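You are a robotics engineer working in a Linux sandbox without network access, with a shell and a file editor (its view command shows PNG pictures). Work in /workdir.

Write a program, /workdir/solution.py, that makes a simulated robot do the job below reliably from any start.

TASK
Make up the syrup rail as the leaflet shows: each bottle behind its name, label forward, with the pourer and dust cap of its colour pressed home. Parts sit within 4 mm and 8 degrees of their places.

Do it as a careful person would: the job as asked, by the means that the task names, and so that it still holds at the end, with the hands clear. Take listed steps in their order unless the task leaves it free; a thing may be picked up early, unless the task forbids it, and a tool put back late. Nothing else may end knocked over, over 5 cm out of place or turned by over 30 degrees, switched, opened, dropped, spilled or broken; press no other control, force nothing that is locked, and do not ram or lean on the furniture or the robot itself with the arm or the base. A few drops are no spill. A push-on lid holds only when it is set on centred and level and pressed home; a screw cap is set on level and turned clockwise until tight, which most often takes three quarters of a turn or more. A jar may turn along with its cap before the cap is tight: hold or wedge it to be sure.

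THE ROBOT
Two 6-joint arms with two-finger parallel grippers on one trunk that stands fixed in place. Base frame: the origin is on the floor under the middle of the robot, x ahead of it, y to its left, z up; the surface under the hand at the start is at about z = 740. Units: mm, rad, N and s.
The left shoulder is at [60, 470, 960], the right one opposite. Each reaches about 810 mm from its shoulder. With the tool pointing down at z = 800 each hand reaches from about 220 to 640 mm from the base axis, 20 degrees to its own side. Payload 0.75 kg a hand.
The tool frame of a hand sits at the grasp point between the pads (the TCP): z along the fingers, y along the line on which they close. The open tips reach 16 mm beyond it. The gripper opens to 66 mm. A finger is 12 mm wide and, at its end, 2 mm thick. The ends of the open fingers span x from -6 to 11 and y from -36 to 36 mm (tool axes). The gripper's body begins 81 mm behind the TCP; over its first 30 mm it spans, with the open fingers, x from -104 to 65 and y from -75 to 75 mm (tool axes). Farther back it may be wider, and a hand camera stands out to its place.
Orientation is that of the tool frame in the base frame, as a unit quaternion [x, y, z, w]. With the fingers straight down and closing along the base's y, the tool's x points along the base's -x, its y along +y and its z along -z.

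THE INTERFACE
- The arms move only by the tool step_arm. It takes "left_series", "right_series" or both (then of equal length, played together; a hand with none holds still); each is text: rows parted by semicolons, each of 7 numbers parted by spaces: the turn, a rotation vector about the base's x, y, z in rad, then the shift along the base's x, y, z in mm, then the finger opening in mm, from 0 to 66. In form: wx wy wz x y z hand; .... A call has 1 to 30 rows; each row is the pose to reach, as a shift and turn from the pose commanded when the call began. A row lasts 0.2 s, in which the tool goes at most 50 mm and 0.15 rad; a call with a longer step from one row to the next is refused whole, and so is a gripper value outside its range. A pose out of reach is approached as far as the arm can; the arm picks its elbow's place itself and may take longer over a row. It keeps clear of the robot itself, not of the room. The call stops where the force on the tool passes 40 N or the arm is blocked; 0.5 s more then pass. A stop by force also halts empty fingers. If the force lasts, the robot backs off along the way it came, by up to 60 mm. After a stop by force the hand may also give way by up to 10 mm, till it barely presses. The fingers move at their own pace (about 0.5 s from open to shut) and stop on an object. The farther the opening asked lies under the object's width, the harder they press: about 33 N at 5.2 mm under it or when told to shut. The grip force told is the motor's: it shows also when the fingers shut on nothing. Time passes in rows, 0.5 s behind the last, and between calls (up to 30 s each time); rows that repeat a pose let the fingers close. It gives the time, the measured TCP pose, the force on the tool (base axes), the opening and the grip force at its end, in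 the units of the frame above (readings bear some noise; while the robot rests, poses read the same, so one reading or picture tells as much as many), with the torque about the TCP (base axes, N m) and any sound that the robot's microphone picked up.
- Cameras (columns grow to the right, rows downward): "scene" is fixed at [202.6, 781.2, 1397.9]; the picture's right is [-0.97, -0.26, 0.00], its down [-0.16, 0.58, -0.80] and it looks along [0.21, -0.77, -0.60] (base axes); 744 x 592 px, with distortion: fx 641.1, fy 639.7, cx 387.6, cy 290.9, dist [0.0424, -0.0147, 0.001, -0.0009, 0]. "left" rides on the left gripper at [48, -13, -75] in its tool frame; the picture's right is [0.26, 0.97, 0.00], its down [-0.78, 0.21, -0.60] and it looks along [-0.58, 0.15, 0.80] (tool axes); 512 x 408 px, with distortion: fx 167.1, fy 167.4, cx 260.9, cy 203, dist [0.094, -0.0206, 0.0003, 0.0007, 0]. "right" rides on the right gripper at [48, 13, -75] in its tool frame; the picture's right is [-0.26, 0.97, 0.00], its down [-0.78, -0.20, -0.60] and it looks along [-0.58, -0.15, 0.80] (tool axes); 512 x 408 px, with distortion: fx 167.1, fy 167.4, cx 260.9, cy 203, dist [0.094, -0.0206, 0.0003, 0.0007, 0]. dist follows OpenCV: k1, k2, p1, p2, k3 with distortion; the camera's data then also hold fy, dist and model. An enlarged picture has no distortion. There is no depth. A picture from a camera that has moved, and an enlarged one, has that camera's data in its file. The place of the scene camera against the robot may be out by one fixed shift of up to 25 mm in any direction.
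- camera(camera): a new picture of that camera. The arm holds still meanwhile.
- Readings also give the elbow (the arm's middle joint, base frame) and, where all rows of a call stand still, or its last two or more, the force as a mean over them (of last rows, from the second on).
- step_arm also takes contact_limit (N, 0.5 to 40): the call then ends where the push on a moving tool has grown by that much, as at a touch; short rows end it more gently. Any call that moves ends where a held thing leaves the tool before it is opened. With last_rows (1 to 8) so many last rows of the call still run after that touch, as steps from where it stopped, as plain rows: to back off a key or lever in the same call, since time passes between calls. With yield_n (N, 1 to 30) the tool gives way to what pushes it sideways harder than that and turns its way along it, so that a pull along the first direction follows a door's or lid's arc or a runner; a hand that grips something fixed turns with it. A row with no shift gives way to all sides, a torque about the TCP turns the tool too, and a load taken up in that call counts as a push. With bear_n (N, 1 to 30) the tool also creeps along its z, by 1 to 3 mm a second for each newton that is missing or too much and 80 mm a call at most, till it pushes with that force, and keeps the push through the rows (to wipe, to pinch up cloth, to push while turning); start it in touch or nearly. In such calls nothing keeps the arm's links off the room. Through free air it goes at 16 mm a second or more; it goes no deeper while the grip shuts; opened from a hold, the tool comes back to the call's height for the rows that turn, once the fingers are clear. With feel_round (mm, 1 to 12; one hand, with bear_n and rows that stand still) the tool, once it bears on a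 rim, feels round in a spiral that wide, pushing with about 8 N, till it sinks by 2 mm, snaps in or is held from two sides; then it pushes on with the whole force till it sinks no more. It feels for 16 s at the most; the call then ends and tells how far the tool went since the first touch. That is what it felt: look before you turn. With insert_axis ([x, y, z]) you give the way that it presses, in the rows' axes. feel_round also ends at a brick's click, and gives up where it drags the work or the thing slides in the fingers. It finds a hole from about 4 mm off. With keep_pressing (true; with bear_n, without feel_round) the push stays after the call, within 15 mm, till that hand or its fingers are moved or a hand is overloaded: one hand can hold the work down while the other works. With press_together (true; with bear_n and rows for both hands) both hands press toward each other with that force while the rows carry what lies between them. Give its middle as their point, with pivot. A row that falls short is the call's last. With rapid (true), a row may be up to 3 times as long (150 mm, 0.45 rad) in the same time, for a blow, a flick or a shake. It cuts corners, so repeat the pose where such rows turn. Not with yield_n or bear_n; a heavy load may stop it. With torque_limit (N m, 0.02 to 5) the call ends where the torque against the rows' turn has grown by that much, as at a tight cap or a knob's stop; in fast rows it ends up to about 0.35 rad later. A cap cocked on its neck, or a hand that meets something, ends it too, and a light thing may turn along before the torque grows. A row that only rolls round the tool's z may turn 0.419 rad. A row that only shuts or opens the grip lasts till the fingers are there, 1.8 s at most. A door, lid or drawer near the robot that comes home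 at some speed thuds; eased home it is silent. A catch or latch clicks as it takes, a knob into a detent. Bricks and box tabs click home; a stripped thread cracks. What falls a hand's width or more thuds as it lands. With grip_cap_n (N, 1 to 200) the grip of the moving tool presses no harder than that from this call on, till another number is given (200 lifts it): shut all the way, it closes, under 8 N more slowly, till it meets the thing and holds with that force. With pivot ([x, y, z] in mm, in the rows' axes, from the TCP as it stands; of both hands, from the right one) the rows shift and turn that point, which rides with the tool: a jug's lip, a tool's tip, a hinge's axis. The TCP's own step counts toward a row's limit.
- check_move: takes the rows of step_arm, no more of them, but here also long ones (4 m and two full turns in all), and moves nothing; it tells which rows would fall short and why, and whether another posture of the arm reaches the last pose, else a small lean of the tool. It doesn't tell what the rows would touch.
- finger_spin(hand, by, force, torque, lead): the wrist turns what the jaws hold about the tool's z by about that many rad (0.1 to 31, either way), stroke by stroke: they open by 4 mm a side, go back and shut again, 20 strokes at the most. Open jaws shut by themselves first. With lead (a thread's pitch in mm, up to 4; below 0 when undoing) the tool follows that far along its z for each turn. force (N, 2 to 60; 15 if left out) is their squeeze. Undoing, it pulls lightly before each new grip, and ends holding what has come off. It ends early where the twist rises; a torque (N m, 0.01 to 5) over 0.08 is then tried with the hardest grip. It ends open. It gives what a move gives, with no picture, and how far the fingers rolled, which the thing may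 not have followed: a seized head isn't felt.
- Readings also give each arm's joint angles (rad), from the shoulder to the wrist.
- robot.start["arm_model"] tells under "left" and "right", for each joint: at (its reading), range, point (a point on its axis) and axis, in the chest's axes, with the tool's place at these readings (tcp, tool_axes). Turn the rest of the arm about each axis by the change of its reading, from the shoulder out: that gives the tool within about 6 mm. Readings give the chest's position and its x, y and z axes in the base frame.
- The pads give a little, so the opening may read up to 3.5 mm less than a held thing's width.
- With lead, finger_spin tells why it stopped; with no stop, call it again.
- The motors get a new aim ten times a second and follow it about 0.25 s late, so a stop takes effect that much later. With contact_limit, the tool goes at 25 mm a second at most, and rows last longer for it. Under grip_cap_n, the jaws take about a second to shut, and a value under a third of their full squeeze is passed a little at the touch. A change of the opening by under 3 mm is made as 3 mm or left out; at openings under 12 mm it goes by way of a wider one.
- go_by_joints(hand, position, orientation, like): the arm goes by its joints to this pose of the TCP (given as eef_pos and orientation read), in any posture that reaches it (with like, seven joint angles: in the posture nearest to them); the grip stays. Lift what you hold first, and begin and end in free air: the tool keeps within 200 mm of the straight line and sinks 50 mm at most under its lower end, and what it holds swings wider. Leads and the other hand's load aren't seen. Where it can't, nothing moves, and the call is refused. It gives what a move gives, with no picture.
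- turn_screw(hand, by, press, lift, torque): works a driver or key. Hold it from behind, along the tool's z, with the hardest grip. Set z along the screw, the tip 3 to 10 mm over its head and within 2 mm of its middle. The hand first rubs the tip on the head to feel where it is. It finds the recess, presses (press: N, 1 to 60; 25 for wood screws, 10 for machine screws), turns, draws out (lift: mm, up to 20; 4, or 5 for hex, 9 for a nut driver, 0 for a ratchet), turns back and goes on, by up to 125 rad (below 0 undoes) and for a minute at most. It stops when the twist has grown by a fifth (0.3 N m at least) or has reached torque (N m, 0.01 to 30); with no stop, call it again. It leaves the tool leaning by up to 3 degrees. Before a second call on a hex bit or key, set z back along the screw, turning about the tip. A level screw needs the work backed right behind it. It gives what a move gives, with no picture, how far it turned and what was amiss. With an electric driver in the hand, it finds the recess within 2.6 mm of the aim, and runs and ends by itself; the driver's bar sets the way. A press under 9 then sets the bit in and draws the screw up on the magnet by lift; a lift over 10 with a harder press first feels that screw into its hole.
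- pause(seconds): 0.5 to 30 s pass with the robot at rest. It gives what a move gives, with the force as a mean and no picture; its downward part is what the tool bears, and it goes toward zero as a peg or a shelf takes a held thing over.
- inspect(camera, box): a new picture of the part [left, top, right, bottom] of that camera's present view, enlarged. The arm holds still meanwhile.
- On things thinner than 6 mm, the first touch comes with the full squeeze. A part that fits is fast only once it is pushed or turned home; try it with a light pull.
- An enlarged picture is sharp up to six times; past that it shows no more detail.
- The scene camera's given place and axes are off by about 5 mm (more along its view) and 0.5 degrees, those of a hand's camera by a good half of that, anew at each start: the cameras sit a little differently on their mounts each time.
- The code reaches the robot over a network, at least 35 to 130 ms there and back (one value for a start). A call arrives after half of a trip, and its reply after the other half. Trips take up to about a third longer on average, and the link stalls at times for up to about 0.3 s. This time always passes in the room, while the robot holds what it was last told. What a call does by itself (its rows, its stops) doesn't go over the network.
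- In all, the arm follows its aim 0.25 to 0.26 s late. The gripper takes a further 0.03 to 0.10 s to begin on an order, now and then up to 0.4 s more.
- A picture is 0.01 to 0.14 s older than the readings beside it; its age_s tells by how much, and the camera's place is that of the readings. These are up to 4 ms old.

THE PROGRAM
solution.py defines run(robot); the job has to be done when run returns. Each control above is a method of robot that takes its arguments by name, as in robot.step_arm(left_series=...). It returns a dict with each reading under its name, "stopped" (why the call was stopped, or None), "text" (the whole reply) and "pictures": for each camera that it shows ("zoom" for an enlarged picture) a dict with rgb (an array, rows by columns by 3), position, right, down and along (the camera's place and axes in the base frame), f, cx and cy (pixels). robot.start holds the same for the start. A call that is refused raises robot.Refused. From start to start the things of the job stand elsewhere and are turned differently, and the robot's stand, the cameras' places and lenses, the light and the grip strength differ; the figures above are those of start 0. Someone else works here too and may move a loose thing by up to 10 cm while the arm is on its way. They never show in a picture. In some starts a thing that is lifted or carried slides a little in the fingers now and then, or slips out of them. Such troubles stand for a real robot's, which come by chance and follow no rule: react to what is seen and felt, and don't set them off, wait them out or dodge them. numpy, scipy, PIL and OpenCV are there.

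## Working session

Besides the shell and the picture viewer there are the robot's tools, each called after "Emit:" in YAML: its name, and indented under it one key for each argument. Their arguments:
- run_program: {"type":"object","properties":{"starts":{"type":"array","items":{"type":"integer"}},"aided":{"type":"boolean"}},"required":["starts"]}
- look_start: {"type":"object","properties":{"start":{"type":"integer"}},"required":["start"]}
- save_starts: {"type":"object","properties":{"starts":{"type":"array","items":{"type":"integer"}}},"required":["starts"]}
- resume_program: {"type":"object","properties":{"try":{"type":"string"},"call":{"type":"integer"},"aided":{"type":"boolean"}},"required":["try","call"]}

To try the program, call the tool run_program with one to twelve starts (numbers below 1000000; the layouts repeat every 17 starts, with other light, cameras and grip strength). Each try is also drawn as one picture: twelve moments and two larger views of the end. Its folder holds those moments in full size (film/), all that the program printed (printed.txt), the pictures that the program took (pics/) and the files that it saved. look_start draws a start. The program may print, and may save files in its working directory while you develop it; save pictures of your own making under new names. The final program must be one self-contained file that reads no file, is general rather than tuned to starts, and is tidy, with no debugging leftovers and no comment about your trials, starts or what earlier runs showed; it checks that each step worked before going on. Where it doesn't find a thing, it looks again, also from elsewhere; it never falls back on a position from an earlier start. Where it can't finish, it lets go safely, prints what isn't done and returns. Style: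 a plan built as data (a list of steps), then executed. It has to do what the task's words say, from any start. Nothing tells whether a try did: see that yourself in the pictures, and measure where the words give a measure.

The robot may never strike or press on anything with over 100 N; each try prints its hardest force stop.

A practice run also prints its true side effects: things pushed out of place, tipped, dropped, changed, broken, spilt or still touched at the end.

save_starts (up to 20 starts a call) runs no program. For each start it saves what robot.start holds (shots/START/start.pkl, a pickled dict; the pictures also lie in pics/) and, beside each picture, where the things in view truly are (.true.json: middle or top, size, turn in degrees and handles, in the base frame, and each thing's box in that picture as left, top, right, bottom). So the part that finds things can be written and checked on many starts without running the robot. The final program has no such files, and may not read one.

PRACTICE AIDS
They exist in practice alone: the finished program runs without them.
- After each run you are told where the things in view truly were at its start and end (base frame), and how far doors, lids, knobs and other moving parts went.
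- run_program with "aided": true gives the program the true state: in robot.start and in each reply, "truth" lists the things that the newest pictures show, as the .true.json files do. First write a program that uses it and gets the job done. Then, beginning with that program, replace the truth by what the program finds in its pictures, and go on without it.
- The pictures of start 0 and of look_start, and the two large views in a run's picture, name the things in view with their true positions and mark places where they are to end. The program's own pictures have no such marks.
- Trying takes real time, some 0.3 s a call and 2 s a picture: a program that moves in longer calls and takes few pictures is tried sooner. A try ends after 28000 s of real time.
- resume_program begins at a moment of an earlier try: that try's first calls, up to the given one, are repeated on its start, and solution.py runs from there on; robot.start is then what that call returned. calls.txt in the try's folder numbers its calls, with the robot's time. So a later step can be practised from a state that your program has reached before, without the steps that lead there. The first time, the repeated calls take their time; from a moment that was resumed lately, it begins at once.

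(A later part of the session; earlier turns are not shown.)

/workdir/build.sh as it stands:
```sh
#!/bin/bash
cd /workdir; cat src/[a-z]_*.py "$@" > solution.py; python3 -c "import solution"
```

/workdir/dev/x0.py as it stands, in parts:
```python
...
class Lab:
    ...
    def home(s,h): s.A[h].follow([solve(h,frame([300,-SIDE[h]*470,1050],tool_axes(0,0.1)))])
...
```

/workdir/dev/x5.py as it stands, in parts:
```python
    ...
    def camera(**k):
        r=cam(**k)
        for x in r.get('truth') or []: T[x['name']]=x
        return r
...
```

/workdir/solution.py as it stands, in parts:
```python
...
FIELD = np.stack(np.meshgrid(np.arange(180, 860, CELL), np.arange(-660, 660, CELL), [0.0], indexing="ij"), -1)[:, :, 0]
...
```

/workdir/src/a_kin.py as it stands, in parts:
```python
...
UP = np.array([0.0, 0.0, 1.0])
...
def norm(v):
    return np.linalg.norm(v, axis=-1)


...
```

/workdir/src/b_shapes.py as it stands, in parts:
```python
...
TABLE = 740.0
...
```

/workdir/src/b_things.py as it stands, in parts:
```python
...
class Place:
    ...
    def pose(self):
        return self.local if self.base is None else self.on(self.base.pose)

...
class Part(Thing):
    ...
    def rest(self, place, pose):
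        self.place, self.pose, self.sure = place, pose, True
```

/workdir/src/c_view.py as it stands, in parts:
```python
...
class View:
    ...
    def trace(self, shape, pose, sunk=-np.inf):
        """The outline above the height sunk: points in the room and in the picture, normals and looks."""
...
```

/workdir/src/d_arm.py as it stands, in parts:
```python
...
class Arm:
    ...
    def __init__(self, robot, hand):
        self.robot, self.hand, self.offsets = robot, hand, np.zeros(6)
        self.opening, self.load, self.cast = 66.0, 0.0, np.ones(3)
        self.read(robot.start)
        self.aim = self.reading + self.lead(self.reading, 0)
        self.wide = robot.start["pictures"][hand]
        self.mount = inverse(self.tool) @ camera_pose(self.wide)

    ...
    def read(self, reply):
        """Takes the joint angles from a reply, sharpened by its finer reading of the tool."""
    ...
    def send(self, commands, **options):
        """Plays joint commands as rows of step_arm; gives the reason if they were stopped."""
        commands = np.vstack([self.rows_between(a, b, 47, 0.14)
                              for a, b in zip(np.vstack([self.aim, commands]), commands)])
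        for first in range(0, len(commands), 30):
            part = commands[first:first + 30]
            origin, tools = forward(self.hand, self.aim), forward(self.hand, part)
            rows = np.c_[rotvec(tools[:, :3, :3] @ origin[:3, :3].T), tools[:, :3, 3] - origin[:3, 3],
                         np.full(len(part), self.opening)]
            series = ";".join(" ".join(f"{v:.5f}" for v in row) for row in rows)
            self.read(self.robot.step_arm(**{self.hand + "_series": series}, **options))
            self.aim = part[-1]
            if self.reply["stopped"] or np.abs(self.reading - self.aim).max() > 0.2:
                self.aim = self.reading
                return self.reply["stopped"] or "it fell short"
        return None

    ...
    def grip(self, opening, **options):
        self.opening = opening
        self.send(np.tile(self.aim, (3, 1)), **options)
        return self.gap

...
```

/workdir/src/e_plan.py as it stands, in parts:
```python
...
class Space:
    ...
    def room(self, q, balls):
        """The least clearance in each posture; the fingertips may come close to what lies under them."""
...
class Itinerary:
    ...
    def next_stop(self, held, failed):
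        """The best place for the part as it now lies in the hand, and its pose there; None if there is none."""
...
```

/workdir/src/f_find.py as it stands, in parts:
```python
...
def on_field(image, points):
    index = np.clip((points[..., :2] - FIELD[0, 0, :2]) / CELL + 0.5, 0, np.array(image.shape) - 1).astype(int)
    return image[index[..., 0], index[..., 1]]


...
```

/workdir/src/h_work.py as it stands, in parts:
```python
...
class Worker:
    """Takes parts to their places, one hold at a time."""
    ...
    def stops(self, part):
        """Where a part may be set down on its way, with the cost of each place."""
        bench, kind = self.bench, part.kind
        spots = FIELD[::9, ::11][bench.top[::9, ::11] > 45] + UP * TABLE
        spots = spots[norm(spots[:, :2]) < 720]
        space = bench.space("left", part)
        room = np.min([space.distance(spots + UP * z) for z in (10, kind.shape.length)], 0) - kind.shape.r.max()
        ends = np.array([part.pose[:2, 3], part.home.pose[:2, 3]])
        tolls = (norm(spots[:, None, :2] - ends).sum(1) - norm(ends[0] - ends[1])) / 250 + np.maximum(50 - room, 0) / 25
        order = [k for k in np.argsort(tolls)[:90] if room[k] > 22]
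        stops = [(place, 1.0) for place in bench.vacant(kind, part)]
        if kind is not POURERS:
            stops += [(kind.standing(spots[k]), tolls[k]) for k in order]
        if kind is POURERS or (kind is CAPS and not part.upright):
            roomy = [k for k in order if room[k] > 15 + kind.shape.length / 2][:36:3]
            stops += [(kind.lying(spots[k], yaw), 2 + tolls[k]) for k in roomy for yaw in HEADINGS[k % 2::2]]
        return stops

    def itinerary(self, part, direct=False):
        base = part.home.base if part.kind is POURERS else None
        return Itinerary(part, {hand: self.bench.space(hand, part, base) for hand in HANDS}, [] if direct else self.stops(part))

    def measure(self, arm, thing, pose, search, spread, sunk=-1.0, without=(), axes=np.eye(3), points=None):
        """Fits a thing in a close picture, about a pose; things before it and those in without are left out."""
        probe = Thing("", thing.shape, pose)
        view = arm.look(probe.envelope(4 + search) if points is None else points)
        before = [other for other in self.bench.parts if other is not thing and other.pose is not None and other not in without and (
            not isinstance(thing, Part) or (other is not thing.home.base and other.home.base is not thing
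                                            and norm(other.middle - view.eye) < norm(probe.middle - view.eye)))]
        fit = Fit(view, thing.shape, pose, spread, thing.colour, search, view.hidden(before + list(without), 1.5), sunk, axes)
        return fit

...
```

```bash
            note("press", round(force), (arm.tool[:3, 3] - tool[:3, 3]).round(1), arm.force, stopped or "")
            if stopped or norm(arm.force) > 34:
                break
        if not stopped:
            arm.bear(arm.tool, (15, 7, 2, 0))

    def let_go(self, arm, grip):
        arm.load = 0.0
        tool = arm.tool
        arm.grip(grip.opening)
        arm.move(backed(tool, STANDOFF), free=False)

    def check(self, arm, part):
        """Looks whether a part that was let go at its home sits there as it should."""
        home, base = part.home, part.home.base
        if part.kind is BOTTLES:
            self.resting(arm, part, 6)
            for side in (0.6, -0.6):
                if part.doubt > 0.05:
                    self.resting(self.bench.face(part.middle, heading(part.pose[:3, 0]) + side, 170, [part, base]) or arm, part, 8)
            miss, turned = norm(part.pose[:3, 3] - home.pose[:3, 3]), wrap(heading(part.pose[:3, 0]) - heading(home.pose[:3, 0]))
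            note("check", round(miss, 1), round(np.degrees(turned), 1), round(np.degrees(part.doubt), 1))
            return miss < 9 and abs(turned) < 0.075 and part.doubt < 0.1
        view = arm.look(np.vstack([part.envelope(6), apply(base.pose, ring(8) * 27 + UP * (base.shape.length - 50))]))
        under = Fit(view, base.shape, base.pose, (4, 4, 2, 0.01, 0.01, 0.001), base.colour, 5, view.hidden([part], 1), base.place.sunk)
        pose = home.on(under.pose)
        fit = Fit(view, part.shape, pose, (0.1, 0.1, 5, 0.01, 0.01, 0.001), part.colour, 5, False, home.sunk)
        note("check", round(under.match, 2), round(fit.match, 2), (fit.pose[:3, 3] - pose[:3, 3]).round(1), fit=fit, fits=[under])
        if fit.match < 0.5:
            self.resting(arm, part, 14)
            return False
        part.pose = fit.pose
        return fit.pose[2, 3] - pose[2, 3] < 1.6

    def leg(self, part, way):
        """One hold: takes the part and sets it down at the best place that this hold reaches."""
        arm, grip, origin = self.bench.arms[way.hand], way.grip, part.place
        held = self.reach_for(arm, part, way)
        place, tool, failed = part.home, arm.tool, []
        if origin is not part.home or part.kind is BOTTLES:
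            arm.load = part.kind.weight
            arm.move(shifted(arm.tool, UP * (origin.sink + LIFT)))
            while True:
                held = self.in_hand(arm, part, held, grip)
                stop = way.next_stop(held, failed)
                if stop is None or len(failed) > 2:
                    raise Trouble(f"no place was found for the {part.name}")
                place, pose = stop
                note("stop", "home" if place is part.home else place.base.name if place.base else "table", pose[:3, 3].round(), pose[2, 2].round())
                try:
                    tool = self.bring(arm, part, held, grip, place, pose)
                    held = inverse(tool) @ place.pose if False else held
                    break
                except Trouble as trouble:
                    print(trouble)
                    failed.append(place)
                    arm.move(shifted(arm.tool, UP * 15))
        if place is part.home and part.kind.push:
            self.press(arm, part, tool)
        part.rest(place, arm.tool @ held)
        self.let_go(arm, grip)
        if place is part.home:
            part.seated = self.check(arm, part)
        else:
            self.resting(arm, part, 8)

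    def recover(self):
        """After a trouble: sets down what a hand still holds, opens it and draws it back."""
        for arm in self.bench.arms.values():
            if arm.opening == 0:
                arm.load = 0.0
                arm.grip(min(arm.gap + 16, 66))
                arm.move(backed(arm.tool, STANDOFF), free=False)

    def seat_all(self, kind):
        """Seats the five parts of a kind, the easiest first."""
        tries, part = {part: 0 for part in self.bench.parts if part.kind is kind}, None
        while not all(other.seated for other in tries):
            self.bench.locate()
            waiting = [other for other in tries if not other.seated and tries[other] < 10]
            if not waiting:
                raise Trouble(f"a {kind.name} could not be seated")
            if part not in waiting:
                part = min(waiting, key=lambda other: (tries[other], self.itinerary(other, True).cost))
            tries[part] += 1
            way = self.itinerary(part)
            note("LEG", part.name, way.hand, way.grip.pitch, round(way.cost, 1))
            if np.isinf(way.cost):
                part = None
                continue
            try:
                self.leg(part, way)
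            except Trouble as trouble:
                print(trouble)
                note("TROUBLE", trouble)
                if self.bench.arms[way.hand].opening == 0:
                    part.sure = False
                self.recover()

    def finish(self):
        for arm in self.bench.arms.values():
            self.bench.park(arm)
E
cat > src/i_run.py <<'E'

# ---------------------------------------------------------------- the job

def run(robot):
    bench = Bench(robot)
    worker = Worker(bench)
    plan = [("find the rail and measure the arms", bench.start, ()),
            ("find the parts", bench.locate, ()),
            ("stand each bottle behind its name", worker.seat_all, (BOTTLES,)),
            ("press the pourers into the bottles", worker.seat_all, (POURERS,)),
            ("press the dust caps onto the pourers", worker.seat_all, (CAPS,)),
            ("take the hands clear", worker.finish, ())]
    for k, (name, step, arguments) in enumerate(plan):
        try:
            step(*arguments)
        except Trouble as trouble:
            print(f"Stopped, because {trouble}. Not done:", "; ".join(name for name, _, _ in plan[k:]))
            return
        print("Done:", name)
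E
cat > tmp/m.py <<'E'
exec(open('/workdir/dev/u.py').read())
note=lambda *a,**k:None
A=pickle.load(open('tmp/all.pkl','rb'))
class Arm0:
    def __init__(s,r,h): s.hand=h
Arm=Arm0
def fake(T):
    b=Bench(None); P=lambda t,z:frame(np.r_[t['centre'][:2],z],turn(2,np.radians(t['yaw'])))
    b.rail.pose=P(T['bottle rail'],772); b.block.pose=P(T['blue pourer'],758); b.rail.sure=b.block.sure=True
    xs=[t['centre'][0] for t in T.values()]; front=min(min(xs)-35,345)
    b.top=np.minimum(np.minimum(FIELD[...,0]-front,front+580-FIELD[...,0]),520-np.abs(FIELD[...,1]-b.rail.pose[1,3]))
    b.leaflet.pose=frame([max(front+365,b.rail.pose[0,3]+95),b.rail.pose[1,3],740],turn(2,-np.pi/2))@LEAFLET.lean; b.leaflet.sure=True
    b.zones=[((front+520,-1200,700),(1400,1200,1600))]
    for p in b.parts:
        t=T[p.name]; c=np.array(t['centre'])
        if t['tilt']>45: pl=p.kind.lying(c,np.radians(t['yaw'])); p.rest(pl,pl.pose)
        else: pl=b.rests(p,c)[0]; p.rest(pl,pl.pose@frame(0*UP,turn(2,np.radians(t['yaw']-90))))
    return b
for s in map(int,sys.argv[1:]):
    b=fake(A[s]); w=Worker(b); t0=time.time(); out=[]
    for kind in (BOTTLES,POURERS,CAPS):
        todo=[p for p in b.parts if p.kind is kind]
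        while todo:
            p=min(todo,key=lambda p:w.itinerary(p,True).cost); txt=p.colour[0]+kind.name[0].upper()+('' if p.upright else '_'); c0=None
            for leg in range(5):
                way=w.itinerary(p); c0=c0 or way.cost
                if np.isinf(way.cost): txt+=' FAIL'; break
                pl,pose=way.next_stop(way.held,[]); txt+=f" {way.hand[0]}{way.grip.pitch}"+('' if pl is p.home else '>'+('h' if pl.base else 't' if pose[2,2]>.9 else 'l'))
                p.rest(pl,pose)
                if pl is p.home: break
            p.rest(p.home,p.home.pose); p.seated=True; todo.remove(p); out.append(f'{txt} ({c0:.0f})')
    print(s,round(time.time()-t0),'|'.join(out),flush=True)
E
export OMP_NUM_THREADS=1 OPENBLAS_NUM_THREADS=1; time (python3 tmp/m.py 0 1 2 > tmp/o1 2>&1 & python3 tmp/m.py 9 13 16 >tmp/o2 2>&1; wait); cat tmp/o1 tmp/o2
```

```text
0 40 pB l0.5 (4)|yB l0.5 (4)|rB r0.75 (6)|bB l0.75 (7)|gB r0.75>t l0.5 (10)|yP l0.25 (4)|pP l0.5 (4)|bP r0.25 (5)|gP l0.75 (5)|rP r0.95 (8)|gD l0.25 (6)|yD l0.25 (6)|pD l0.5 (6)|bD l0.75 (6)|rD_ l-1.57 (9)
1 38 rB r0.75 (5)|gB r0.5>t l0.5 (10)|yB l0.75>t l0.75 (11)|pB l0.5>t r0.5 (10)|bB l0.5>t r0.5 (10)|pP r0.5 (5)|bP r0.5 (5)|rP r0.75 (5)|gP r0.95 (6)|yP_ r-1.57 (7)|gD l0.5 (6)|yD l0.75 (6)|bD r0.75 (7)|rD_ r1.3 (8)|pD l0.25>t r0.5 (10)
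2 36 yB l0.5 (4)|rB r0.5 (4)|gB FAIL (inf)|pB FAIL (inf)|bB FAIL (inf)|yP l0.5 (4)|bP r0.25 (5)|pP r0.5 (5)|rP r0.75 (5)|gP r0.25>h l0.5 (10)|gD l0.5 (6)|yD l0.5 (6)|rD r0.75 (6)|pD_ l1.3 (9)|bD r0.9 (9)
9 43 rB r0.5 (4)|gB r0.5>t l0.75 (10)|yB l0.5>t r0.75 (11)|pB l0.5>t r0.5 (9)|bB l0.5>t r0.5 (9)|bP r0.25 (4)|rP r0.5 (5)|pP r0.25 (5)|yP r0.95 (5)|gP r0.95 (9)|bD r0.25 (6)|yD l0.9 (7)|rD_ r1.05 (8)|gD_ r1.3 (10)|pD l0.25>t r0.5 (10)
13 35 rB r0.5 (4)|yB l0.75 (6)|gB r0.5>t l0.75 (11)|pB l0.5>t r0.5 (9)|bB l0.5>t r0.5 (9)|bP r0.25 (5)|pP r0.25 (5)|rP r0.5 (5)|yP_ r0.95 (6)|gP r0.95 (8)|bD r0.5 (6)|gD l0.75 (6)|pD r0.75 (7)|yD_ l1.57 (8)|rD_ r1.57 (10)
16 49 rB r0.5 (4)|gB r0.75 (5)|yB l0.75 (5)|pB l0.75 (7)|bB l0.5>t r0.5 (9)|pP r0.25 (5)|yP r0.5 (5)|bP r0.25 (5)|rP r0.25 (5)|gP r0.75 (5)|rD r0.25 (6)|gD l0 (6)|yD l0.5 (6)|bD_ r1.57 (9)|pD_ l1.3 (9)
real	2m7.981s
user	3m35.584s
sys	0m24.751s
```

```bash
cd /workdir && sed -i '/^for s in map/,$d' tmp/m.py && cp tmp/m.py dev/fake.py && cat > tmp/m.py <<'E'
exec(open('/workdir/dev/fake.py').read())
b=fake(A[2]); w=Worker(b); P={p.name:p for p in b.parts}
for n in ('honey bottle','berry bottle'): p=P[n]; p.rest(p.home,p.home.pose); p.seated=True
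for n in ('mint bottle','violet bottle'):
    way=w.itinerary(P[n]); print(n,P[n].pose[:3,3],P[n].home.pose[:3,3],len(way.places),way.cost)
    print(np.isfinite(way.costs[:,0]).sum(1),np.isfinite(way.costs[:,1]).sum(1))
    f=np.isfinite(way.costs).reshape(2,-1,len(way.places),24).any((1,3)); print([pl.pose[:2,3].round().tolist() for pl,ok in zip(way.places,f.all(0)) if ok])
    print(sorted(pl.pose[:2,3].round().tolist() for pl in way.places)[:40])
E
python3 tmp/m.py
```

```text
mint bottle [ 454. -421.  740.] [525.1  119.44 750.  ] 64 inf
[ 0  0  0  0  0  0  0  0  0  0 21 21 19 22 23 13  6  2  0  0] [11 11 11  0 10  2  1  0  0  0  0  0  0  0  0  0  0  0  0  0]
[]
[[396.0, -496.0], [396.0, -452.0], [396.0, -408.0], [396.0, -364.0], [432.0, -496.0], [432.0, -452.0], [432.0, -408.0], [432.0, -364.0], [454.0, -421.0], [468.0, -496.0], [468.0, -452.0], [468.0, -408.0], [468.0, -364.0], [468.0, -320.0], [468.0, -276.0], [468.0, -232.0], [504.0, -496.0], [504.0, -452.0], [504.0, -408.0], [504.0, -364.0], [504.0, -320.0], [504.0, -276.0], [525.0, 119.0], [525.0, 119.0], [540.0, -452.0], [540.0, -408.0], [540.0, -364.0], [540.0, -320.0], [540.0, -276.0], [540.0, 340.0], [540.0, 384.0], [544.0, -102.0], [551.0, -175.0], [576.0, -408.0], [576.0, -364.0], [576.0, -320.0], [576.0, -276.0], [576.0, 252.0], [576.0, 296.0], [576.0, 340.0]]
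violet bottle [433. 332. 740.] [ 544.45 -101.72  750.  ] 60 inf
[22 22 18 22 23  9  6  4  0  0  0  0  0  0  0  0  0  0  0  0] [ 0  0  0  0  0  0  0  0  0  0  9  8 10  0  8  5  3  0  0  0]
[]
[[396.0, 340.0], [396.0, 384.0], [396.0, 428.0], [432.0, 340.0], [432.0, 384.0], [432.0, 428.0], [433.0, 332.0], [468.0, -320.0], [468.0, -276.0], [468.0, -232.0], [468.0, 340.0], [468.0, 384.0], [468.0, 428.0], [504.0, -320.0], [504.0, -276.0], [504.0, 340.0], [504.0, 384.0], [504.0, 428.0], [525.0, 119.0], [540.0, -364.0], [540.0, -320.0], [540.0, -276.0], [540.0, 340.0], [540.0, 384.0], [540.0, 428.0], [544.0, -102.0], [544.0, -102.0], [551.0, -175.0], [576.0, -408.0], [576.0, -364.0], [576.0, -320.0], [576.0, -276.0], [576.0, 252.0], [576.0, 296.0], [576.0, 340.0], [576.0, 384.0], [576.0, 428.0], [612.0, -364.0], [612.0, -320.0], [612.0, -276.0]]
```

```bash
cd /workdir && python3 - <<'E'
s=open('src/h_work.py').read()
s=s.replace('''        spots = FIELD[::9, ::11][bench.top[::9, ::11] > 45] + UP * TABLE
''','''        spots = FIELD[::3, ::3][bench.top[::3, ::3] > 18 + kind.shape.r.max()] + UP * TABLE
''').replace('''        order = [k for k in np.argsort(tolls)[:90] if room[k] > 22]
''','''        tolls += np.maximum(70 - on_field(bench.top, spots), 0) / 25
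        order = []
        for k in np.argsort(tolls):
            if room[k] > 16 and len(order) < 80 and (norm(spots[order] - spots[k]) > 34).all():
                order.append(k)
''').replace("for k in roomy for yaw in HEADINGS[k % 2::2]]","for n, k in enumerate(roomy) for yaw in HEADINGS[n % 2::2]]")
s=s.replace('''    def measure(self''','''    def choose(self, parts):
        """The itinerary of the part to take next; wells that both arms reach stay free to the last."""
        ways = []
        for part in sorted(parts, key=lambda part: -abs(part.home.pose[1, 3]) if part.kind is BOTTLES else self.itinerary(part, True).cost):
            ways.append(self.itinerary(part))
            if ways[-1].cost < 13:
                break
        return min(ways, key=lambda way: way.cost)

    def measure(self''',1)
s=s.replace('''            if part not in waiting:
                part = min(waiting, key=lambda other: (tries[other], self.itinerary(other, True).cost))
            tries[part] += 1
            way = self.itinerary(part)
''','''            way = self.choose([part] if part in waiting else waiting)
            part = way.part
            tries[part] += 1
''')
open('src/h_work.py','w').write(s)
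E
cat > dev/plantest.py <<'E'
exec(open('/workdir/dev/fake.py').read())
for s in map(int,sys.argv[1:]):
    b=fake(A[s]); w=Worker(b); t0=time.time(); out=[]
    for kind in (BOTTLES,POURERS,CAPS):
        todo=[p for p in b.parts if p.kind is kind]
        while todo:
            way=w.choose(todo); p=way.part; txt=p.colour[0]+kind.name[0].upper()+('' if p.upright else '_'); c0=way.cost
            for leg in range(5):
                if leg: way=w.itinerary(p)
                if np.isinf(way.cost): txt+=' FAIL'; break
                pl,pose=way.next_stop(way.held,[]); txt+=f" {way.hand[0]}{way.grip.pitch}"+('' if pl is p.home else '>'+('h' if pl.base else 't' if pose[2,2]>.9 else 'l'))
                p.rest(pl,pose)
                if pl is p.home: break
            p.rest(p.home,p.home.pose); p.seated=True; todo.remove(p)
            if c0>7.5: out.append(f'{txt} ({c0:.0f})')
    print(s,round(time.time()-t0),'|'.join(out),flush=True)
E
export OMP_NUM_THREADS=1 OPENBLAS_NUM_THREADS=1; time (python3 dev/plantest.py 0 1 2 3 4 5 6 7 8 > tmp/o1 2>&1 & python3 dev/plantest.py 9 10 11 12 13 14 15 16 >tmp/o2 2>&1; wait); cat tmp/o1 tmp/o2
```

```text
0 52 gB r0.75>t l0.5 (10)|bB l0.5>t l0.75 (9)|rP r0.95 (8)|rD_ l-1.57 (9)
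1 43 bB l0.5>t r0.5 (9)|pB l0.5>t r0.5 (9)|gB r0.5>t l0.5 (9)|yB l0.75>t l0.5 (10)|rD_ r1.3 (8)|pD l0.25>t r0.5 (10)
2 36 bB l0.5>t r0.5 (10)|gB r0.75>h l0.5 (10)|pB l0.5>t r0.5 (10)|gP r0.25>h l0.5 (10)|pD_ l1.3 (9)|bD r0.9 (9)
3 38 gB r0.75>t l0.5 (10)|bB l0.5>t r0.75 (9)|pB l0.75 (8)|gP r0.25>h l0.5 (10)|pD_ l1.05 (8)|rD_ r-1.25 (9)
4 46 bB l0.5>t r0.5 (10)|gB r0.5>t l0.5 (10)|gP r0>h l0.75 (11)|rD_ l1.57 (9)
5 44 gB r0.5>h l0.5 (10)|yD_ l1.05 (8)|gD_ l1.05 (8)|bD_ l1.57 (12)
6 48 gB r0.5>t l0.5 (9)|bB l0.5>t r0.5 (9)|pD_ l1.3 (8)|gD_ l1.57 (8)|rD_ l1.57 (8)
7 55 bB l0.5>t r0.5 (9)|gB r0.5>t l0.5 (9)|pB l0.5>t r0.5 (9)|gP r0.95 (9)|rD_ r1.05 (8)|gD_ l-1.57 (9)
8 36 bB l0.5>t r0.5 (9)|pB l0.5>t r0.5 (9)|yB l0.75 (8)|yD_ l1.3 (8)|gD_ l1.57 (9)
9 51 bB l0.5>t r0.75 (9)|pB l0.5>t r0.75 (9)|gB r0.5>t l0.75 (10)|yB l0.5>t r0.75 (10)|gP r0.95 (9)|rD_ r1.05 (8)|gD_ r1.3 (10)|pD l0.25>t r0.5 (10)
10 52 bB l0.5>t r0.5 (8)|pB l0.5>t r0.5 (8)|yB l0.5>t l0.5 (9)
11 42 bB l0.5>t r0.5 (9)|pB l0.5>t r0.5 (9)|gB r0.5>t r0.75 (9)|gD_ l1.3 (8)|rD_ l1.57 (10)|pD l0.25>t r0.5 (10)
12 43 bB l0.5>t r0.75 (10)|pB l0.5>t r0.75 (10)|bD_ r1.05 (8)|rD_ l-1.57 (10)|pD l0.25>t r0.5 (10)
13 39 bB l0.5>t r0.5 (9)|pB l0.5>t r0.5 (9)|gB r0.5>t l0.75 (10)|gP r0.95 (8)|yD_ l1.57 (8)|rD_ r1.57 (10)
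14 56 bB l0.5>t r0.5 (9)|pB l0.5>t r0.5 (9)|yB l0.5>t r0.5 (10)|pD_ l-1.57>l r1.05 (19)
15 44 bB l0.5>t r0.75 (9)|pB l0.5>t r0.75 (9)|yB l0.5>t r0.75 (9)|gD_ l-1.25 (9)
16 57 bB l0.5>t r0.5 (9)|bD_ r1.57 (9)|pD_ l1.3 (9)
real	6m38.800s
user	11m48.263s
sys	1m7.355s
```

```bash
cd /workdir && cat > dev/note.py <<'E'

import pickle, time as _time, os, traceback
np.set_printoptions(suppress=True,linewidth=190,precision=1)
class D: t=0; n=0; T={}; log=None; keep=[]; t0=_time.time()
def note(*a,view=None,shapes=(),fit=None,fits=()):
    tag=''
    if fit is not None: view=fit.view; fits=[fit,*fits]
    if view is not None:
        D.n+=1; tag=f'#{D.n}'; im=np.clip(view.rgb*215,0,255).astype(np.uint8)
        bl=~fits[0].open if fits else view.blind; edge=cv2.morphologyEx(np.uint8(bl),cv2.MORPH_GRADIENT,np.ones((2,2),np.uint8))>0; raw=im.copy(); im[edge]=(255,0,255)
        for s in shapes:
            for p in view.trace(*s)[1]:
                if np.abs(p).max()<5000: cv2.circle(im,tuple((p*8).astype(int)),5,(0,200,255),-1,cv2.LINE_AA,3)
        for f in fits:
            if hasattr(f,'last'):
                _,px,n,lk,m,t=f.last
                for p,mm,tt in zip(px,m,t): cv2.circle(im,tuple((p*8).astype(int)),6,(0,255,0) if tt>.25 and abs(mm)<f.slack else (255,0,0),-1,cv2.LINE_AA,3)
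        im=np.ascontiguousarray(im[::-1,::-1])
        for c,w in(((0,0,0),3),((255,255,0),1)): cv2.putText(im,tag+' '+' '.join(map(str,a))[:48],(4,16),0,.55,c,w)
        cv2.imwrite(f'n{D.n:03d}.jpg',im[:,:,::-1],[1,85])
        D.keep.append(dict(n=D.n,a=[str(x) for x in a],jpg=cv2.imencode('.jpg',raw,[1,96])[1],view={k:v for k,v in view.__dict__.items() if k not in('rgb','blind')},blind=np.packbits(bl),
            fits=[dict(shape=[k for k in('BOTTLE','POURER','CAP','RAIL','BLOCK') if globals()[k] is f.shape][0],guess=f.guess,pose=f.pose,sunk=f.sunk,prior=f.prior) for f in fits]))
    print(f'{D.t:.0f}',*a,tag,file=D.log,flush=True)
_run=run; _print=print
KNOWN=('time','left_','right_','chest','truth','stopped','text','pictures')
def run(robot):
    D.log=open('log.txt','w')
    class R:
        def __getattr__(s,n):
            f=getattr(robot,n)
            if n in('start','Refused'): return f
            def g(**k):
                r=f(**k); D.t=r.get('time',D.t)
                for x in r.get('truth') or []: D.T[x['name']]=x
                extra={k:v for k,v in r.items() if not k.startswith(KNOWN)}
                if n=='step_arm':
                    ex=[l for l in r['text'].split('\n') if l.strip() and not l.startswith(KNOWN)]
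                    if ex or extra or r['stopped']: note('REPLY',r['stopped'],extra,ex)
                return r
            return g
    try: _run(R())
    except Exception: note(traceback.format_exc()); print(traceback.format_exc()[-600:])
    R().camera(camera='scene'); note('END real',round(_time.time()-D.t0),'cpu',round(_time.process_time()))
    pickle.dump((D.T,D.keep),open('keep.pkl','wb'))
E
sed -i '/held = inverse(tool) @ place.pose if False else held/d' src/h_work.py; sed -i 's/        print("Done:", name)/        note("Done:", name)/' src/i_run.py; ./build.sh dev/note.py
```

```text
(no output)
```

Emit:
run_program:
  starts: [0,10]
  aided: true

```text
start 0: the program ran to its end; ended at 592 s after 346 calls; force stops 0; side effects: none; picture: runs/018_start0/film.png
truly, at the start (base frame, mm): bottle rail middle [503.0, 85.0, 756.0], turned -95.0 degrees; mint bottle middle [489.0, -303.0, 810.0], turned 22.0 degrees; honey bottle middle [581.0, 352.0, 810.0], turned -153.0 degrees; berry bottle middle [626.0, -229.0, 810.0], turned -98.0 degrees; violet bottle middle [474.0, 462.0, 810.0], turned -86.0 degrees; orgeat bottle middle [454.0, 326.0, 810.0], turned 103.0 degrees; green pourer middle [340.0, -170.0, 779.0], turned -91.0 degrees; green dust cap middle [366.0, 260.0, 756.0], turned -95.0 degrees; yellow pourer middle [343.0, -20.0, 779.0], turned -91.0 degrees; yellow dust cap middle [325.0, 330.0, 756.0], turned -94.0 degrees; red pourer middle [339.0, -220.0, 779.0], turned -91.0 degrees; red dust cap middle [390.0, 52.0, 748.0], turned 13.0 degrees; purple pourer middle [342.0, -70.0, 779.0], turned -91.0 degrees; purple dust cap middle [383.0, 298.0, 756.0], turned -94.0 degrees; blue pourer middle [341.0,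 -120.0, 779.0], turned -91.0 degrees; blue dust cap middle [344.0, 200.0, 756.0], turned -88.0 degrees
truly, at the end (base frame, mm): bottle rail middle [503.0, 85.0, 756.0], turned -95.0 degrees; mint bottle middle [516.0, 232.0, 820.0], turned -96.0 degrees; honey bottle middle [581.0, 352.0, 810.0], turned -153.0 degrees; berry bottle middle [626.0, -229.0, 810.0], turned -98.0 degrees; violet bottle middle [474.0, 462.0, 810.0], turned -86.0 degrees; orgeat bottle middle [454.0, 326.0, 810.0], turned 103.0 degrees; green pourer middle [340.0, -170.0, 779.0], turned -91.0 degrees; green dust cap middle [366.0, 260.0, 756.0], turned -95.0 degrees; yellow pourer middle [343.0, -20.0, 779.0], turned -91.0 degrees; yellow dust cap middle [325.0, 330.0, 756.0], turned -94.0 degrees; red pourer middle [339.0, -220.0, 779.0], turned -91.0 degrees; red dust cap middle [390.0, 52.0, 748.0], turned 13.0 degrees; purple pourer middle [342.0, -70.0, 779.0], turned -91.0 degrees; purple dust cap middle [383.0, 298.0, 756.0], turned -94.0 degrees; blue pourer middle [341.0, -120.0, 779.0], turned -91.0 degrees; blue dust cap middle [344.0, 200.0, 756.0], turned -88.0 degrees
the rail is not where it was
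the rail is not where it was
the rail is not where it was
the rail is not where it was
the rail is not where it was
the mint bottle is not where it was
Stopped, because not found: mint bottle. Not done: stand each bottle behind its name; press the pourers into the bottles; press the dust caps onto the pourers; take the hands clear

start 10: the program ran to its end; ended at 1268 s after 794 calls; force stops 5, the hardest at 40 N; side effects: none; picture: runs/018_start10/film.png
truly, at the start (base frame, mm): bottle rail middle [470.0, -75.0, 756.0], turned -105.0 degrees; mint bottle middle [399.0, -478.0, 810.0], turned -61.0 degrees; honey bottle middle [544.0, 194.0, 810.0], turned 76.0 degrees; berry bottle middle [516.0, -370.0, 810.0], turned 97.0 degrees; violet bottle middle [390.0, 274.0, 810.0], turned -35.0 degrees; orgeat bottle middle [410.0, 181.0, 810.0], turned -87.0 degrees; green pourer middle [330.0, -339.0, 779.0], turned -83.0 degrees; green dust cap middle [275.0, 103.0, 756.0], turned -64.0 degrees; yellow pourer middle [317.0, -103.0, 753.0], turned 149.0 degrees; yellow dust cap middle [344.0, 110.0, 756.0], turned -85.0 degrees; red pourer middle [336.0, -388.0, 779.0], turned -83.0 degrees; red dust cap middle [273.0, -29.0, 756.0], turned -65.0 degrees; purple pourer middle [318.0, -240.0, 779.0], turned -83.0 degrees; purple dust cap middle [271.0, 167.0, 756.0], turned -99.0 degrees; blue pourer middle [324.0, -289.0, 779.0], turned -83.0 degrees; blue dust cap middle [322.0, -33.0, 756.0], turned -88.0 degrees
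truly, at the end (base frame, mm): bottle rail middle [470.0, -75.0, 756.0], turned -105.0 degrees; mint bottle middle [508.0, 68.0, 820.0], turned -103.0 degrees; honey bottle middle [488.0, -4.0, 820.0], turned -101.0 degrees; berry bottle middle [470.0, -76.0, 820.0], turned -106.0 degrees; violet bottle middle [451.0, -147.0, 820.0], turned -104.0 degrees; orgeat bottle middle [433.0, -219.0, 820.0], turned -105.0 degrees; green pourer middle [508.0, 68.0, 904.0], turned 31.0 degrees; green dust cap middle [508.0, 68.0, 926.0], turned -4.0 degrees; yellow pourer middle [488.0, -4.0, 904.0], turned -179.0 degrees; yellow dust cap middle [488.0, -4.0, 926.0], turned -99.0 degrees; red pourer middle [470.0, -76.0, 904.0], turned 75.0 degrees; red dust cap middle [470.0, -76.0, 926.0], turned -111.0 degrees; purple pourer middle [451.0, -147.0, 904.0], turned 45.0 degrees; purple dust cap middle [451.0, -147.0, 926.0], turned -174.0 degrees; blue pourer middle [433.0, -219.0, 904.0], turned 31.0 degrees; blue dust cap middle [433.0, -219.0, 926.0], turned -73.0 degrees
the rail is not where it was
the berry bottle is not where it was
the berry bottle is not where it was
```

```bash
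cd /workdir; cut -c1-170 runs/018_start0/log.txt | head -90
```

```text
4 REPLY None {"left joints allow a turn about the tool's z of": [2.793, -3.142]} ["left joints allow a turn about the tool's z of: [2.793, -3.142]"] 
8 REPLY None {"right joints allow a turn about the tool's z of": [3.142, -2.793]} ["right joints allow a turn about the tool's z of: [3.142, -2.793]"] 
13 REPLY None {"left joints allow a turn about the tool's z of": [3.665, -2.443]} ["left joints allow a turn about the tool's z of: [3.665, -2.443]"] 
15 REPLY None {"left joints allow a turn about the tool's z of": [3.665, -2.443]} ["left joints allow a turn about the tool's z of: [3.665, -2.443]"] 
19 REPLY None {"left joints allow a turn about the tool's z of": [2.094, -3.84]} ["left joints allow a turn about the tool's z of: [2.094, -3.84]"] 
20 REPLY None {"left joints allow a turn about the tool's z of": [2.094, -3.84]} ["left joints allow a turn about the tool's z of: [2.094, -3.84]"] 
23 REPLY None {"left joints allow a turn about the tool's z of": [1.047, -4.887]} ["left joints allow a turn about the tool's z of: [1.047, -4.887]"] 
24 REPLY None {"left joints allow a turn about the tool's z of": [1.047, -4.887]} ["left joints allow a turn about the tool's z of: [1.047, -4.887]"] 
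30 REPLY None {"left joints allow a turn about the tool's z of": [3.316, -2.618]} ["left joints allow a turn about the tool's z of: [3.316, -2.618]"] 
31 REPLY None {"left joints allow a turn about the tool's z of": [3.316, -2.618]} ["left joints allow a turn about the tool's z of: [3.316, -2.618]"] 
34 REPLY None {"left joints allow a turn about the tool's z of": [5.061, -1.047]} ["left joints allow a turn about the tool's z of: [5.061, -1.047]"] 
36 REPLY None {"left joints allow a turn about the tool's z of": [5.061, -1.047]} ["left joints allow a turn about the tool's z of: [5.061, -1.047]"] 
40 REPLY None {"left joints allow a turn about the tool's z of": [3.665, -2.269]} ["left joints allow a turn about the tool's z of: [3.665, -2.269]"] 
41 REPLY None {"left joints allow a turn about the tool's z of": [3.665, -2.269]} ["left joints allow a turn about the tool's z of: [3.665, -2.269]"] 
44 REPLY None {"left joints allow a turn about the tool's z of": [2.967, -2.967]} ["left joints allow a turn about the tool's z of: [2.967, -2.967]"] 
46 REPLY None {"left joints allow a turn about the tool's z of": [4.014, -1.92]} ["left joints allow a turn about the tool's z of: [4.014, -1.92]"] 
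50 REPLY None {"left joints allow a turn about the tool's z of": [2.443, -3.665]} ["left joints allow a turn about the tool's z of: [2.443, -3.665]"] 
54 REPLY None {"left joints allow a turn about the tool's z of": [4.887, -1.047]} ["left joints allow a turn about the tool's z of: [4.887, -1.047]"] 
60 REPLY None {"left joints allow a turn about the tool's z of": [1.745, -4.189]} ["left joints allow a turn about the tool's z of: [1.745, -4.189]"] 
64 REPLY None {"left joints allow a turn about the tool's z of": [2.793, -3.142]} ["left joints allow a turn about the tool's z of: [2.793, -3.142]"] 
69 REPLY None {"right joints allow a turn about the tool's z of": [2.443, -3.665]} ["right joints allow a turn about the tool's z of: [2.443, -3.665]"] 
70 REPLY None {"right joints allow a turn about the tool's z of": [2.443, -3.665]} ["right joints allow a turn about the tool's z of: [2.443, -3.665]"] 
74 REPLY None {"right joints allow a turn about the tool's z of": [3.84, -2.094]} ["right joints allow a turn about the tool's z of: [3.84, -2.094]"] 
75 REPLY None {"right joints allow a turn about the tool's z of": [3.84, -2.094]} ["right joints allow a turn about the tool's z of: [3.84, -2.094]"] 
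78 REPLY None {"right joints allow a turn about the tool's z of": [4.887, -1.047]} ["right joints allow a turn about the tool's z of: [4.887, -1.047]"] 
79 REPLY None {"right joints allow a turn about the tool's z of": [4.887, -1.047]} ["right joints allow a turn about the tool's z of: [4.887, -1.047]"] 
84 REPLY None {"right joints allow a turn about the tool's z of": [2.618, -3.316]} ["right joints allow a turn about the tool's z of: [2.618, -3.316]"] 
86 REPLY None {"right joints allow a turn about the tool's z of": [2.618, -3.316]} ["right joints allow a turn about the tool's z of: [2.618, -3.316]"] 
90 REPLY None {"right joints allow a turn about the tool's z of": [1.047, -5.061]} ["right joints allow a turn about the tool's z of: [1.047, -5.061]"] 
91 REPLY None {"right joints allow a turn about the tool's z of": [1.047, -5.061]} ["right joints allow a turn about the tool's z of: [1.047, -5.061]"] 
95 REPLY None {"right joints allow a turn about the tool's z of": [2.269, -3.665]} ["right joints allow a turn about the tool's z of: [2.269, -3.665]"] 
96 REPLY None {"right joints allow a turn about the tool's z of": [2.269, -3.665]} ["right joints allow a turn about the tool's z of: [2.269, -3.665]"] 
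100 REPLY None {"right joints allow a turn about the tool's z of": [2.618, -3.316]} ["right joints allow a turn about the tool's z of: [2.618, -3.316]"] 
102 REPLY None {"right joints allow a turn about the tool's z of": [2.094, -3.84]} ["right joints allow a turn about the tool's z of: [2.094, -3.84]"] 
105 REPLY None {"right joints allow a turn about the tool's z of": [3.316, -2.793]} ["right joints allow a turn about the tool's z of: [3.316, -2.793]"] 
109 REPLY None {"right joints allow a turn about the tool's z of": [1.396, -4.712]} ["right joints allow a turn about the tool's z of: [1.396, -4.712]"] 
114 REPLY None {"right joints allow a turn about the tool's z of": [3.84, -2.094]} ["right joints allow a turn about the tool's z of: [3.84, -2.094]"] 
114 Done: find the rail and measure the arms 
145 REPLY None {"right joints allow a turn about the tool's z of": [4.712, -1.396]} ["right joints allow a turn about the tool's z of: [4.712, -1.396]"] 
145 identify red pourer 0.84 #1
147 REPLY None {"right joints allow a turn about the tool's z of": [4.538, -1.571]} ["right joints allow a turn about the tool's z of: [4.538, -1.571]"] 
147 identify green pourer 0.82 #2
150 REPLY None {"right joints allow a turn about the tool's z of": [4.712, -1.396]} ["right joints allow a turn about the tool's z of: [4.712, -1.396]"] 
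150 identify blue pourer 0.8 #3
152 REPLY None {"right joints allow a turn about the tool's z of": [4.538, -1.396]} ["right joints allow a turn about the tool's z of: [4.538, -1.396]"] 
152 identify purple pourer 0.76 #4
154 REPLY None {"right joints allow a turn about the tool's z of": [4.363, -1.571]} ["right joints allow a turn about the tool's z of: [4.363, -1.571]"] 
154 identify yellow pourer 0.78 #5
156 REPLY None {"right joints allow a turn about the tool's z of": [4.014, -1.92]} ["right joints allow a turn about the tool's z of: [4.014, -1.92]"] 
156 identify red dust cap 0.9 #6
159 REPLY None {"right joints allow a turn about the tool's z of": [4.014, -1.92]} ["right joints allow a turn about the tool's z of: [4.014, -1.92]"] 
159 identify blue dust cap 0.9 #7
161 REPLY None {"right joints allow a turn about the tool's z of": [4.363, -1.745]} ["right joints allow a turn about the tool's z of: [4.363, -1.745]"] 
161 identify green dust cap 0.9 #8
168 REPLY None {"right joints allow a turn about the tool's z of": [3.142, -2.793]} ["right joints allow a turn about the tool's z of: [3.142, -2.793]"] 
172 REPLY None {"left joints allow a turn about the tool's z of": [2.094, -3.84]} ["left joints allow a turn about the tool's z of: [2.094, -3.84]"] 
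172 identify purple dust cap 0.9 #9
174 REPLY None {"left joints allow a turn about the tool's z of": [1.92, -4.014]} ["left joints allow a turn about the tool's z of: [1.92, -4.014]"] 
174 identify yellow dust cap 0.9 #10
174 Done: find the parts 
174 LEG mint bottle right 0.75 9.7 
180 REPLY None {"left joints allow a turn about the tool's z of": [2.967, -3.142]} ["left joints allow a turn about the tool's z of: [2.967, -3.142]"] 
186 REPLY None {"right joints allow a turn about the tool's z of": [5.236, -0.698]} ["right joints allow a turn about the tool's z of: [5.236, -0.698]"] 
187 REPLY None {"right joints allow a turn about the tool's z of": [5.236, -0.698]} ["right joints allow a turn about the tool's z of: [5.236, -0.698]"] 
187 rest mint bottle 0.99 0.91 [-2.6  1.7  0.2] #11
187 label 81 [-2.5  6.1  3.6] 
189 REPLY None {"right joints allow a turn about the tool's z of": [5.236, -0.698]} ["right joints allow a turn about the tool's z of: [5.236, -0.698]"] 
189 rest mint bottle 0.82 0.85 [-0.1 -0.2 -0.2] #12
189 label 78 [ 6.5 16.1  3.6] 
191 REPLY None {"right joints allow a turn about the tool's z of": [5.236, -0.698]} ["right joints allow a turn about the tool's z of: [5.236, -0.698]"] 
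192 REPLY None {"right joints allow a turn about the tool's z of": [5.236, -0.698]} ["right joints allow a turn about the tool's z of: [5.236, -0.698]"] 
194 REPLY None {"right joints allow a turn about the tool's z of": [5.236, -0.698]} ["right joints allow a turn about the tool's z of: [5.236, -0.698]"] 
194 grip mint bottle right 0.75 24.0 [-0.2  0.6  0.4] 
195 REPLY None {"right joints allow a turn about the tool's z of": [5.236, -0.698]} ["right joints allow a turn about the tool's z of: [5.236, -0.698]"] 
195 held mint bottle 0.8 0.63 [ 1.6 -0.1 -0.4] [-0.4  0.2  0.4] #13
195 label 75 [ 5.4 17.1  3.6] 
195 stop table [396. 140. 740.] 1.0 
200 REPLY None {"right joints allow a turn about the tool's z of": [2.967, -2.967]} ["right joints allow a turn about the tool's z of: [2.967, -2.967]"] 
200 held mint bottle 0.78 0.63 [ 1.7  0.1 -0.7] [ 0.1 -0.2 -0.1] #14
200 label 75 [ 6.3 18.1  3.6] 
202 REPLY None {"right joints allow a turn about the tool's z of": [2.967, -2.967]} ["right joints allow a turn about the tool's z of: [2.967, -2.967]"] 
203 REPLY None {"right joints allow a turn about the tool's z of": [2.967, -2.967]} ["right joints allow a turn about the tool's z of: [2.967, -2.967]"] 
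205 REPLY None {"right joints allow a turn about the tool's z of": [2.967, -2.967]} ["right joints allow a turn about the tool's z of: [2.967, -2.967]"] 
205 down [1.1 1.7 0.8] [-0.9 -2.1 -1.4] 
206 REPLY None {"right joints allow a turn about the tool's z of": [2.967, -2.967]} ["right joints allow a turn about the tool's z of: [2.967, -2.967]"] 
208 REPLY None {"right joints allow a turn about the tool's z of": [2.967, -2.967]} ["right joints allow a turn about the tool's z of: [2.967, -2.967]"] 
208 rest mint bottle 0.86 0.94 [ 0.8 -0.1  0.2] #15
208 label 81 [ 4.1 12.6  3.6] 
208 LEG mint bottle left 0.5 4.4 
217 REPLY None {"right joints allow a turn about the tool's z of": [3.142, -2.793]} ["right joints allow a turn about the tool's z of: [3.142, -2.793]"] 
```

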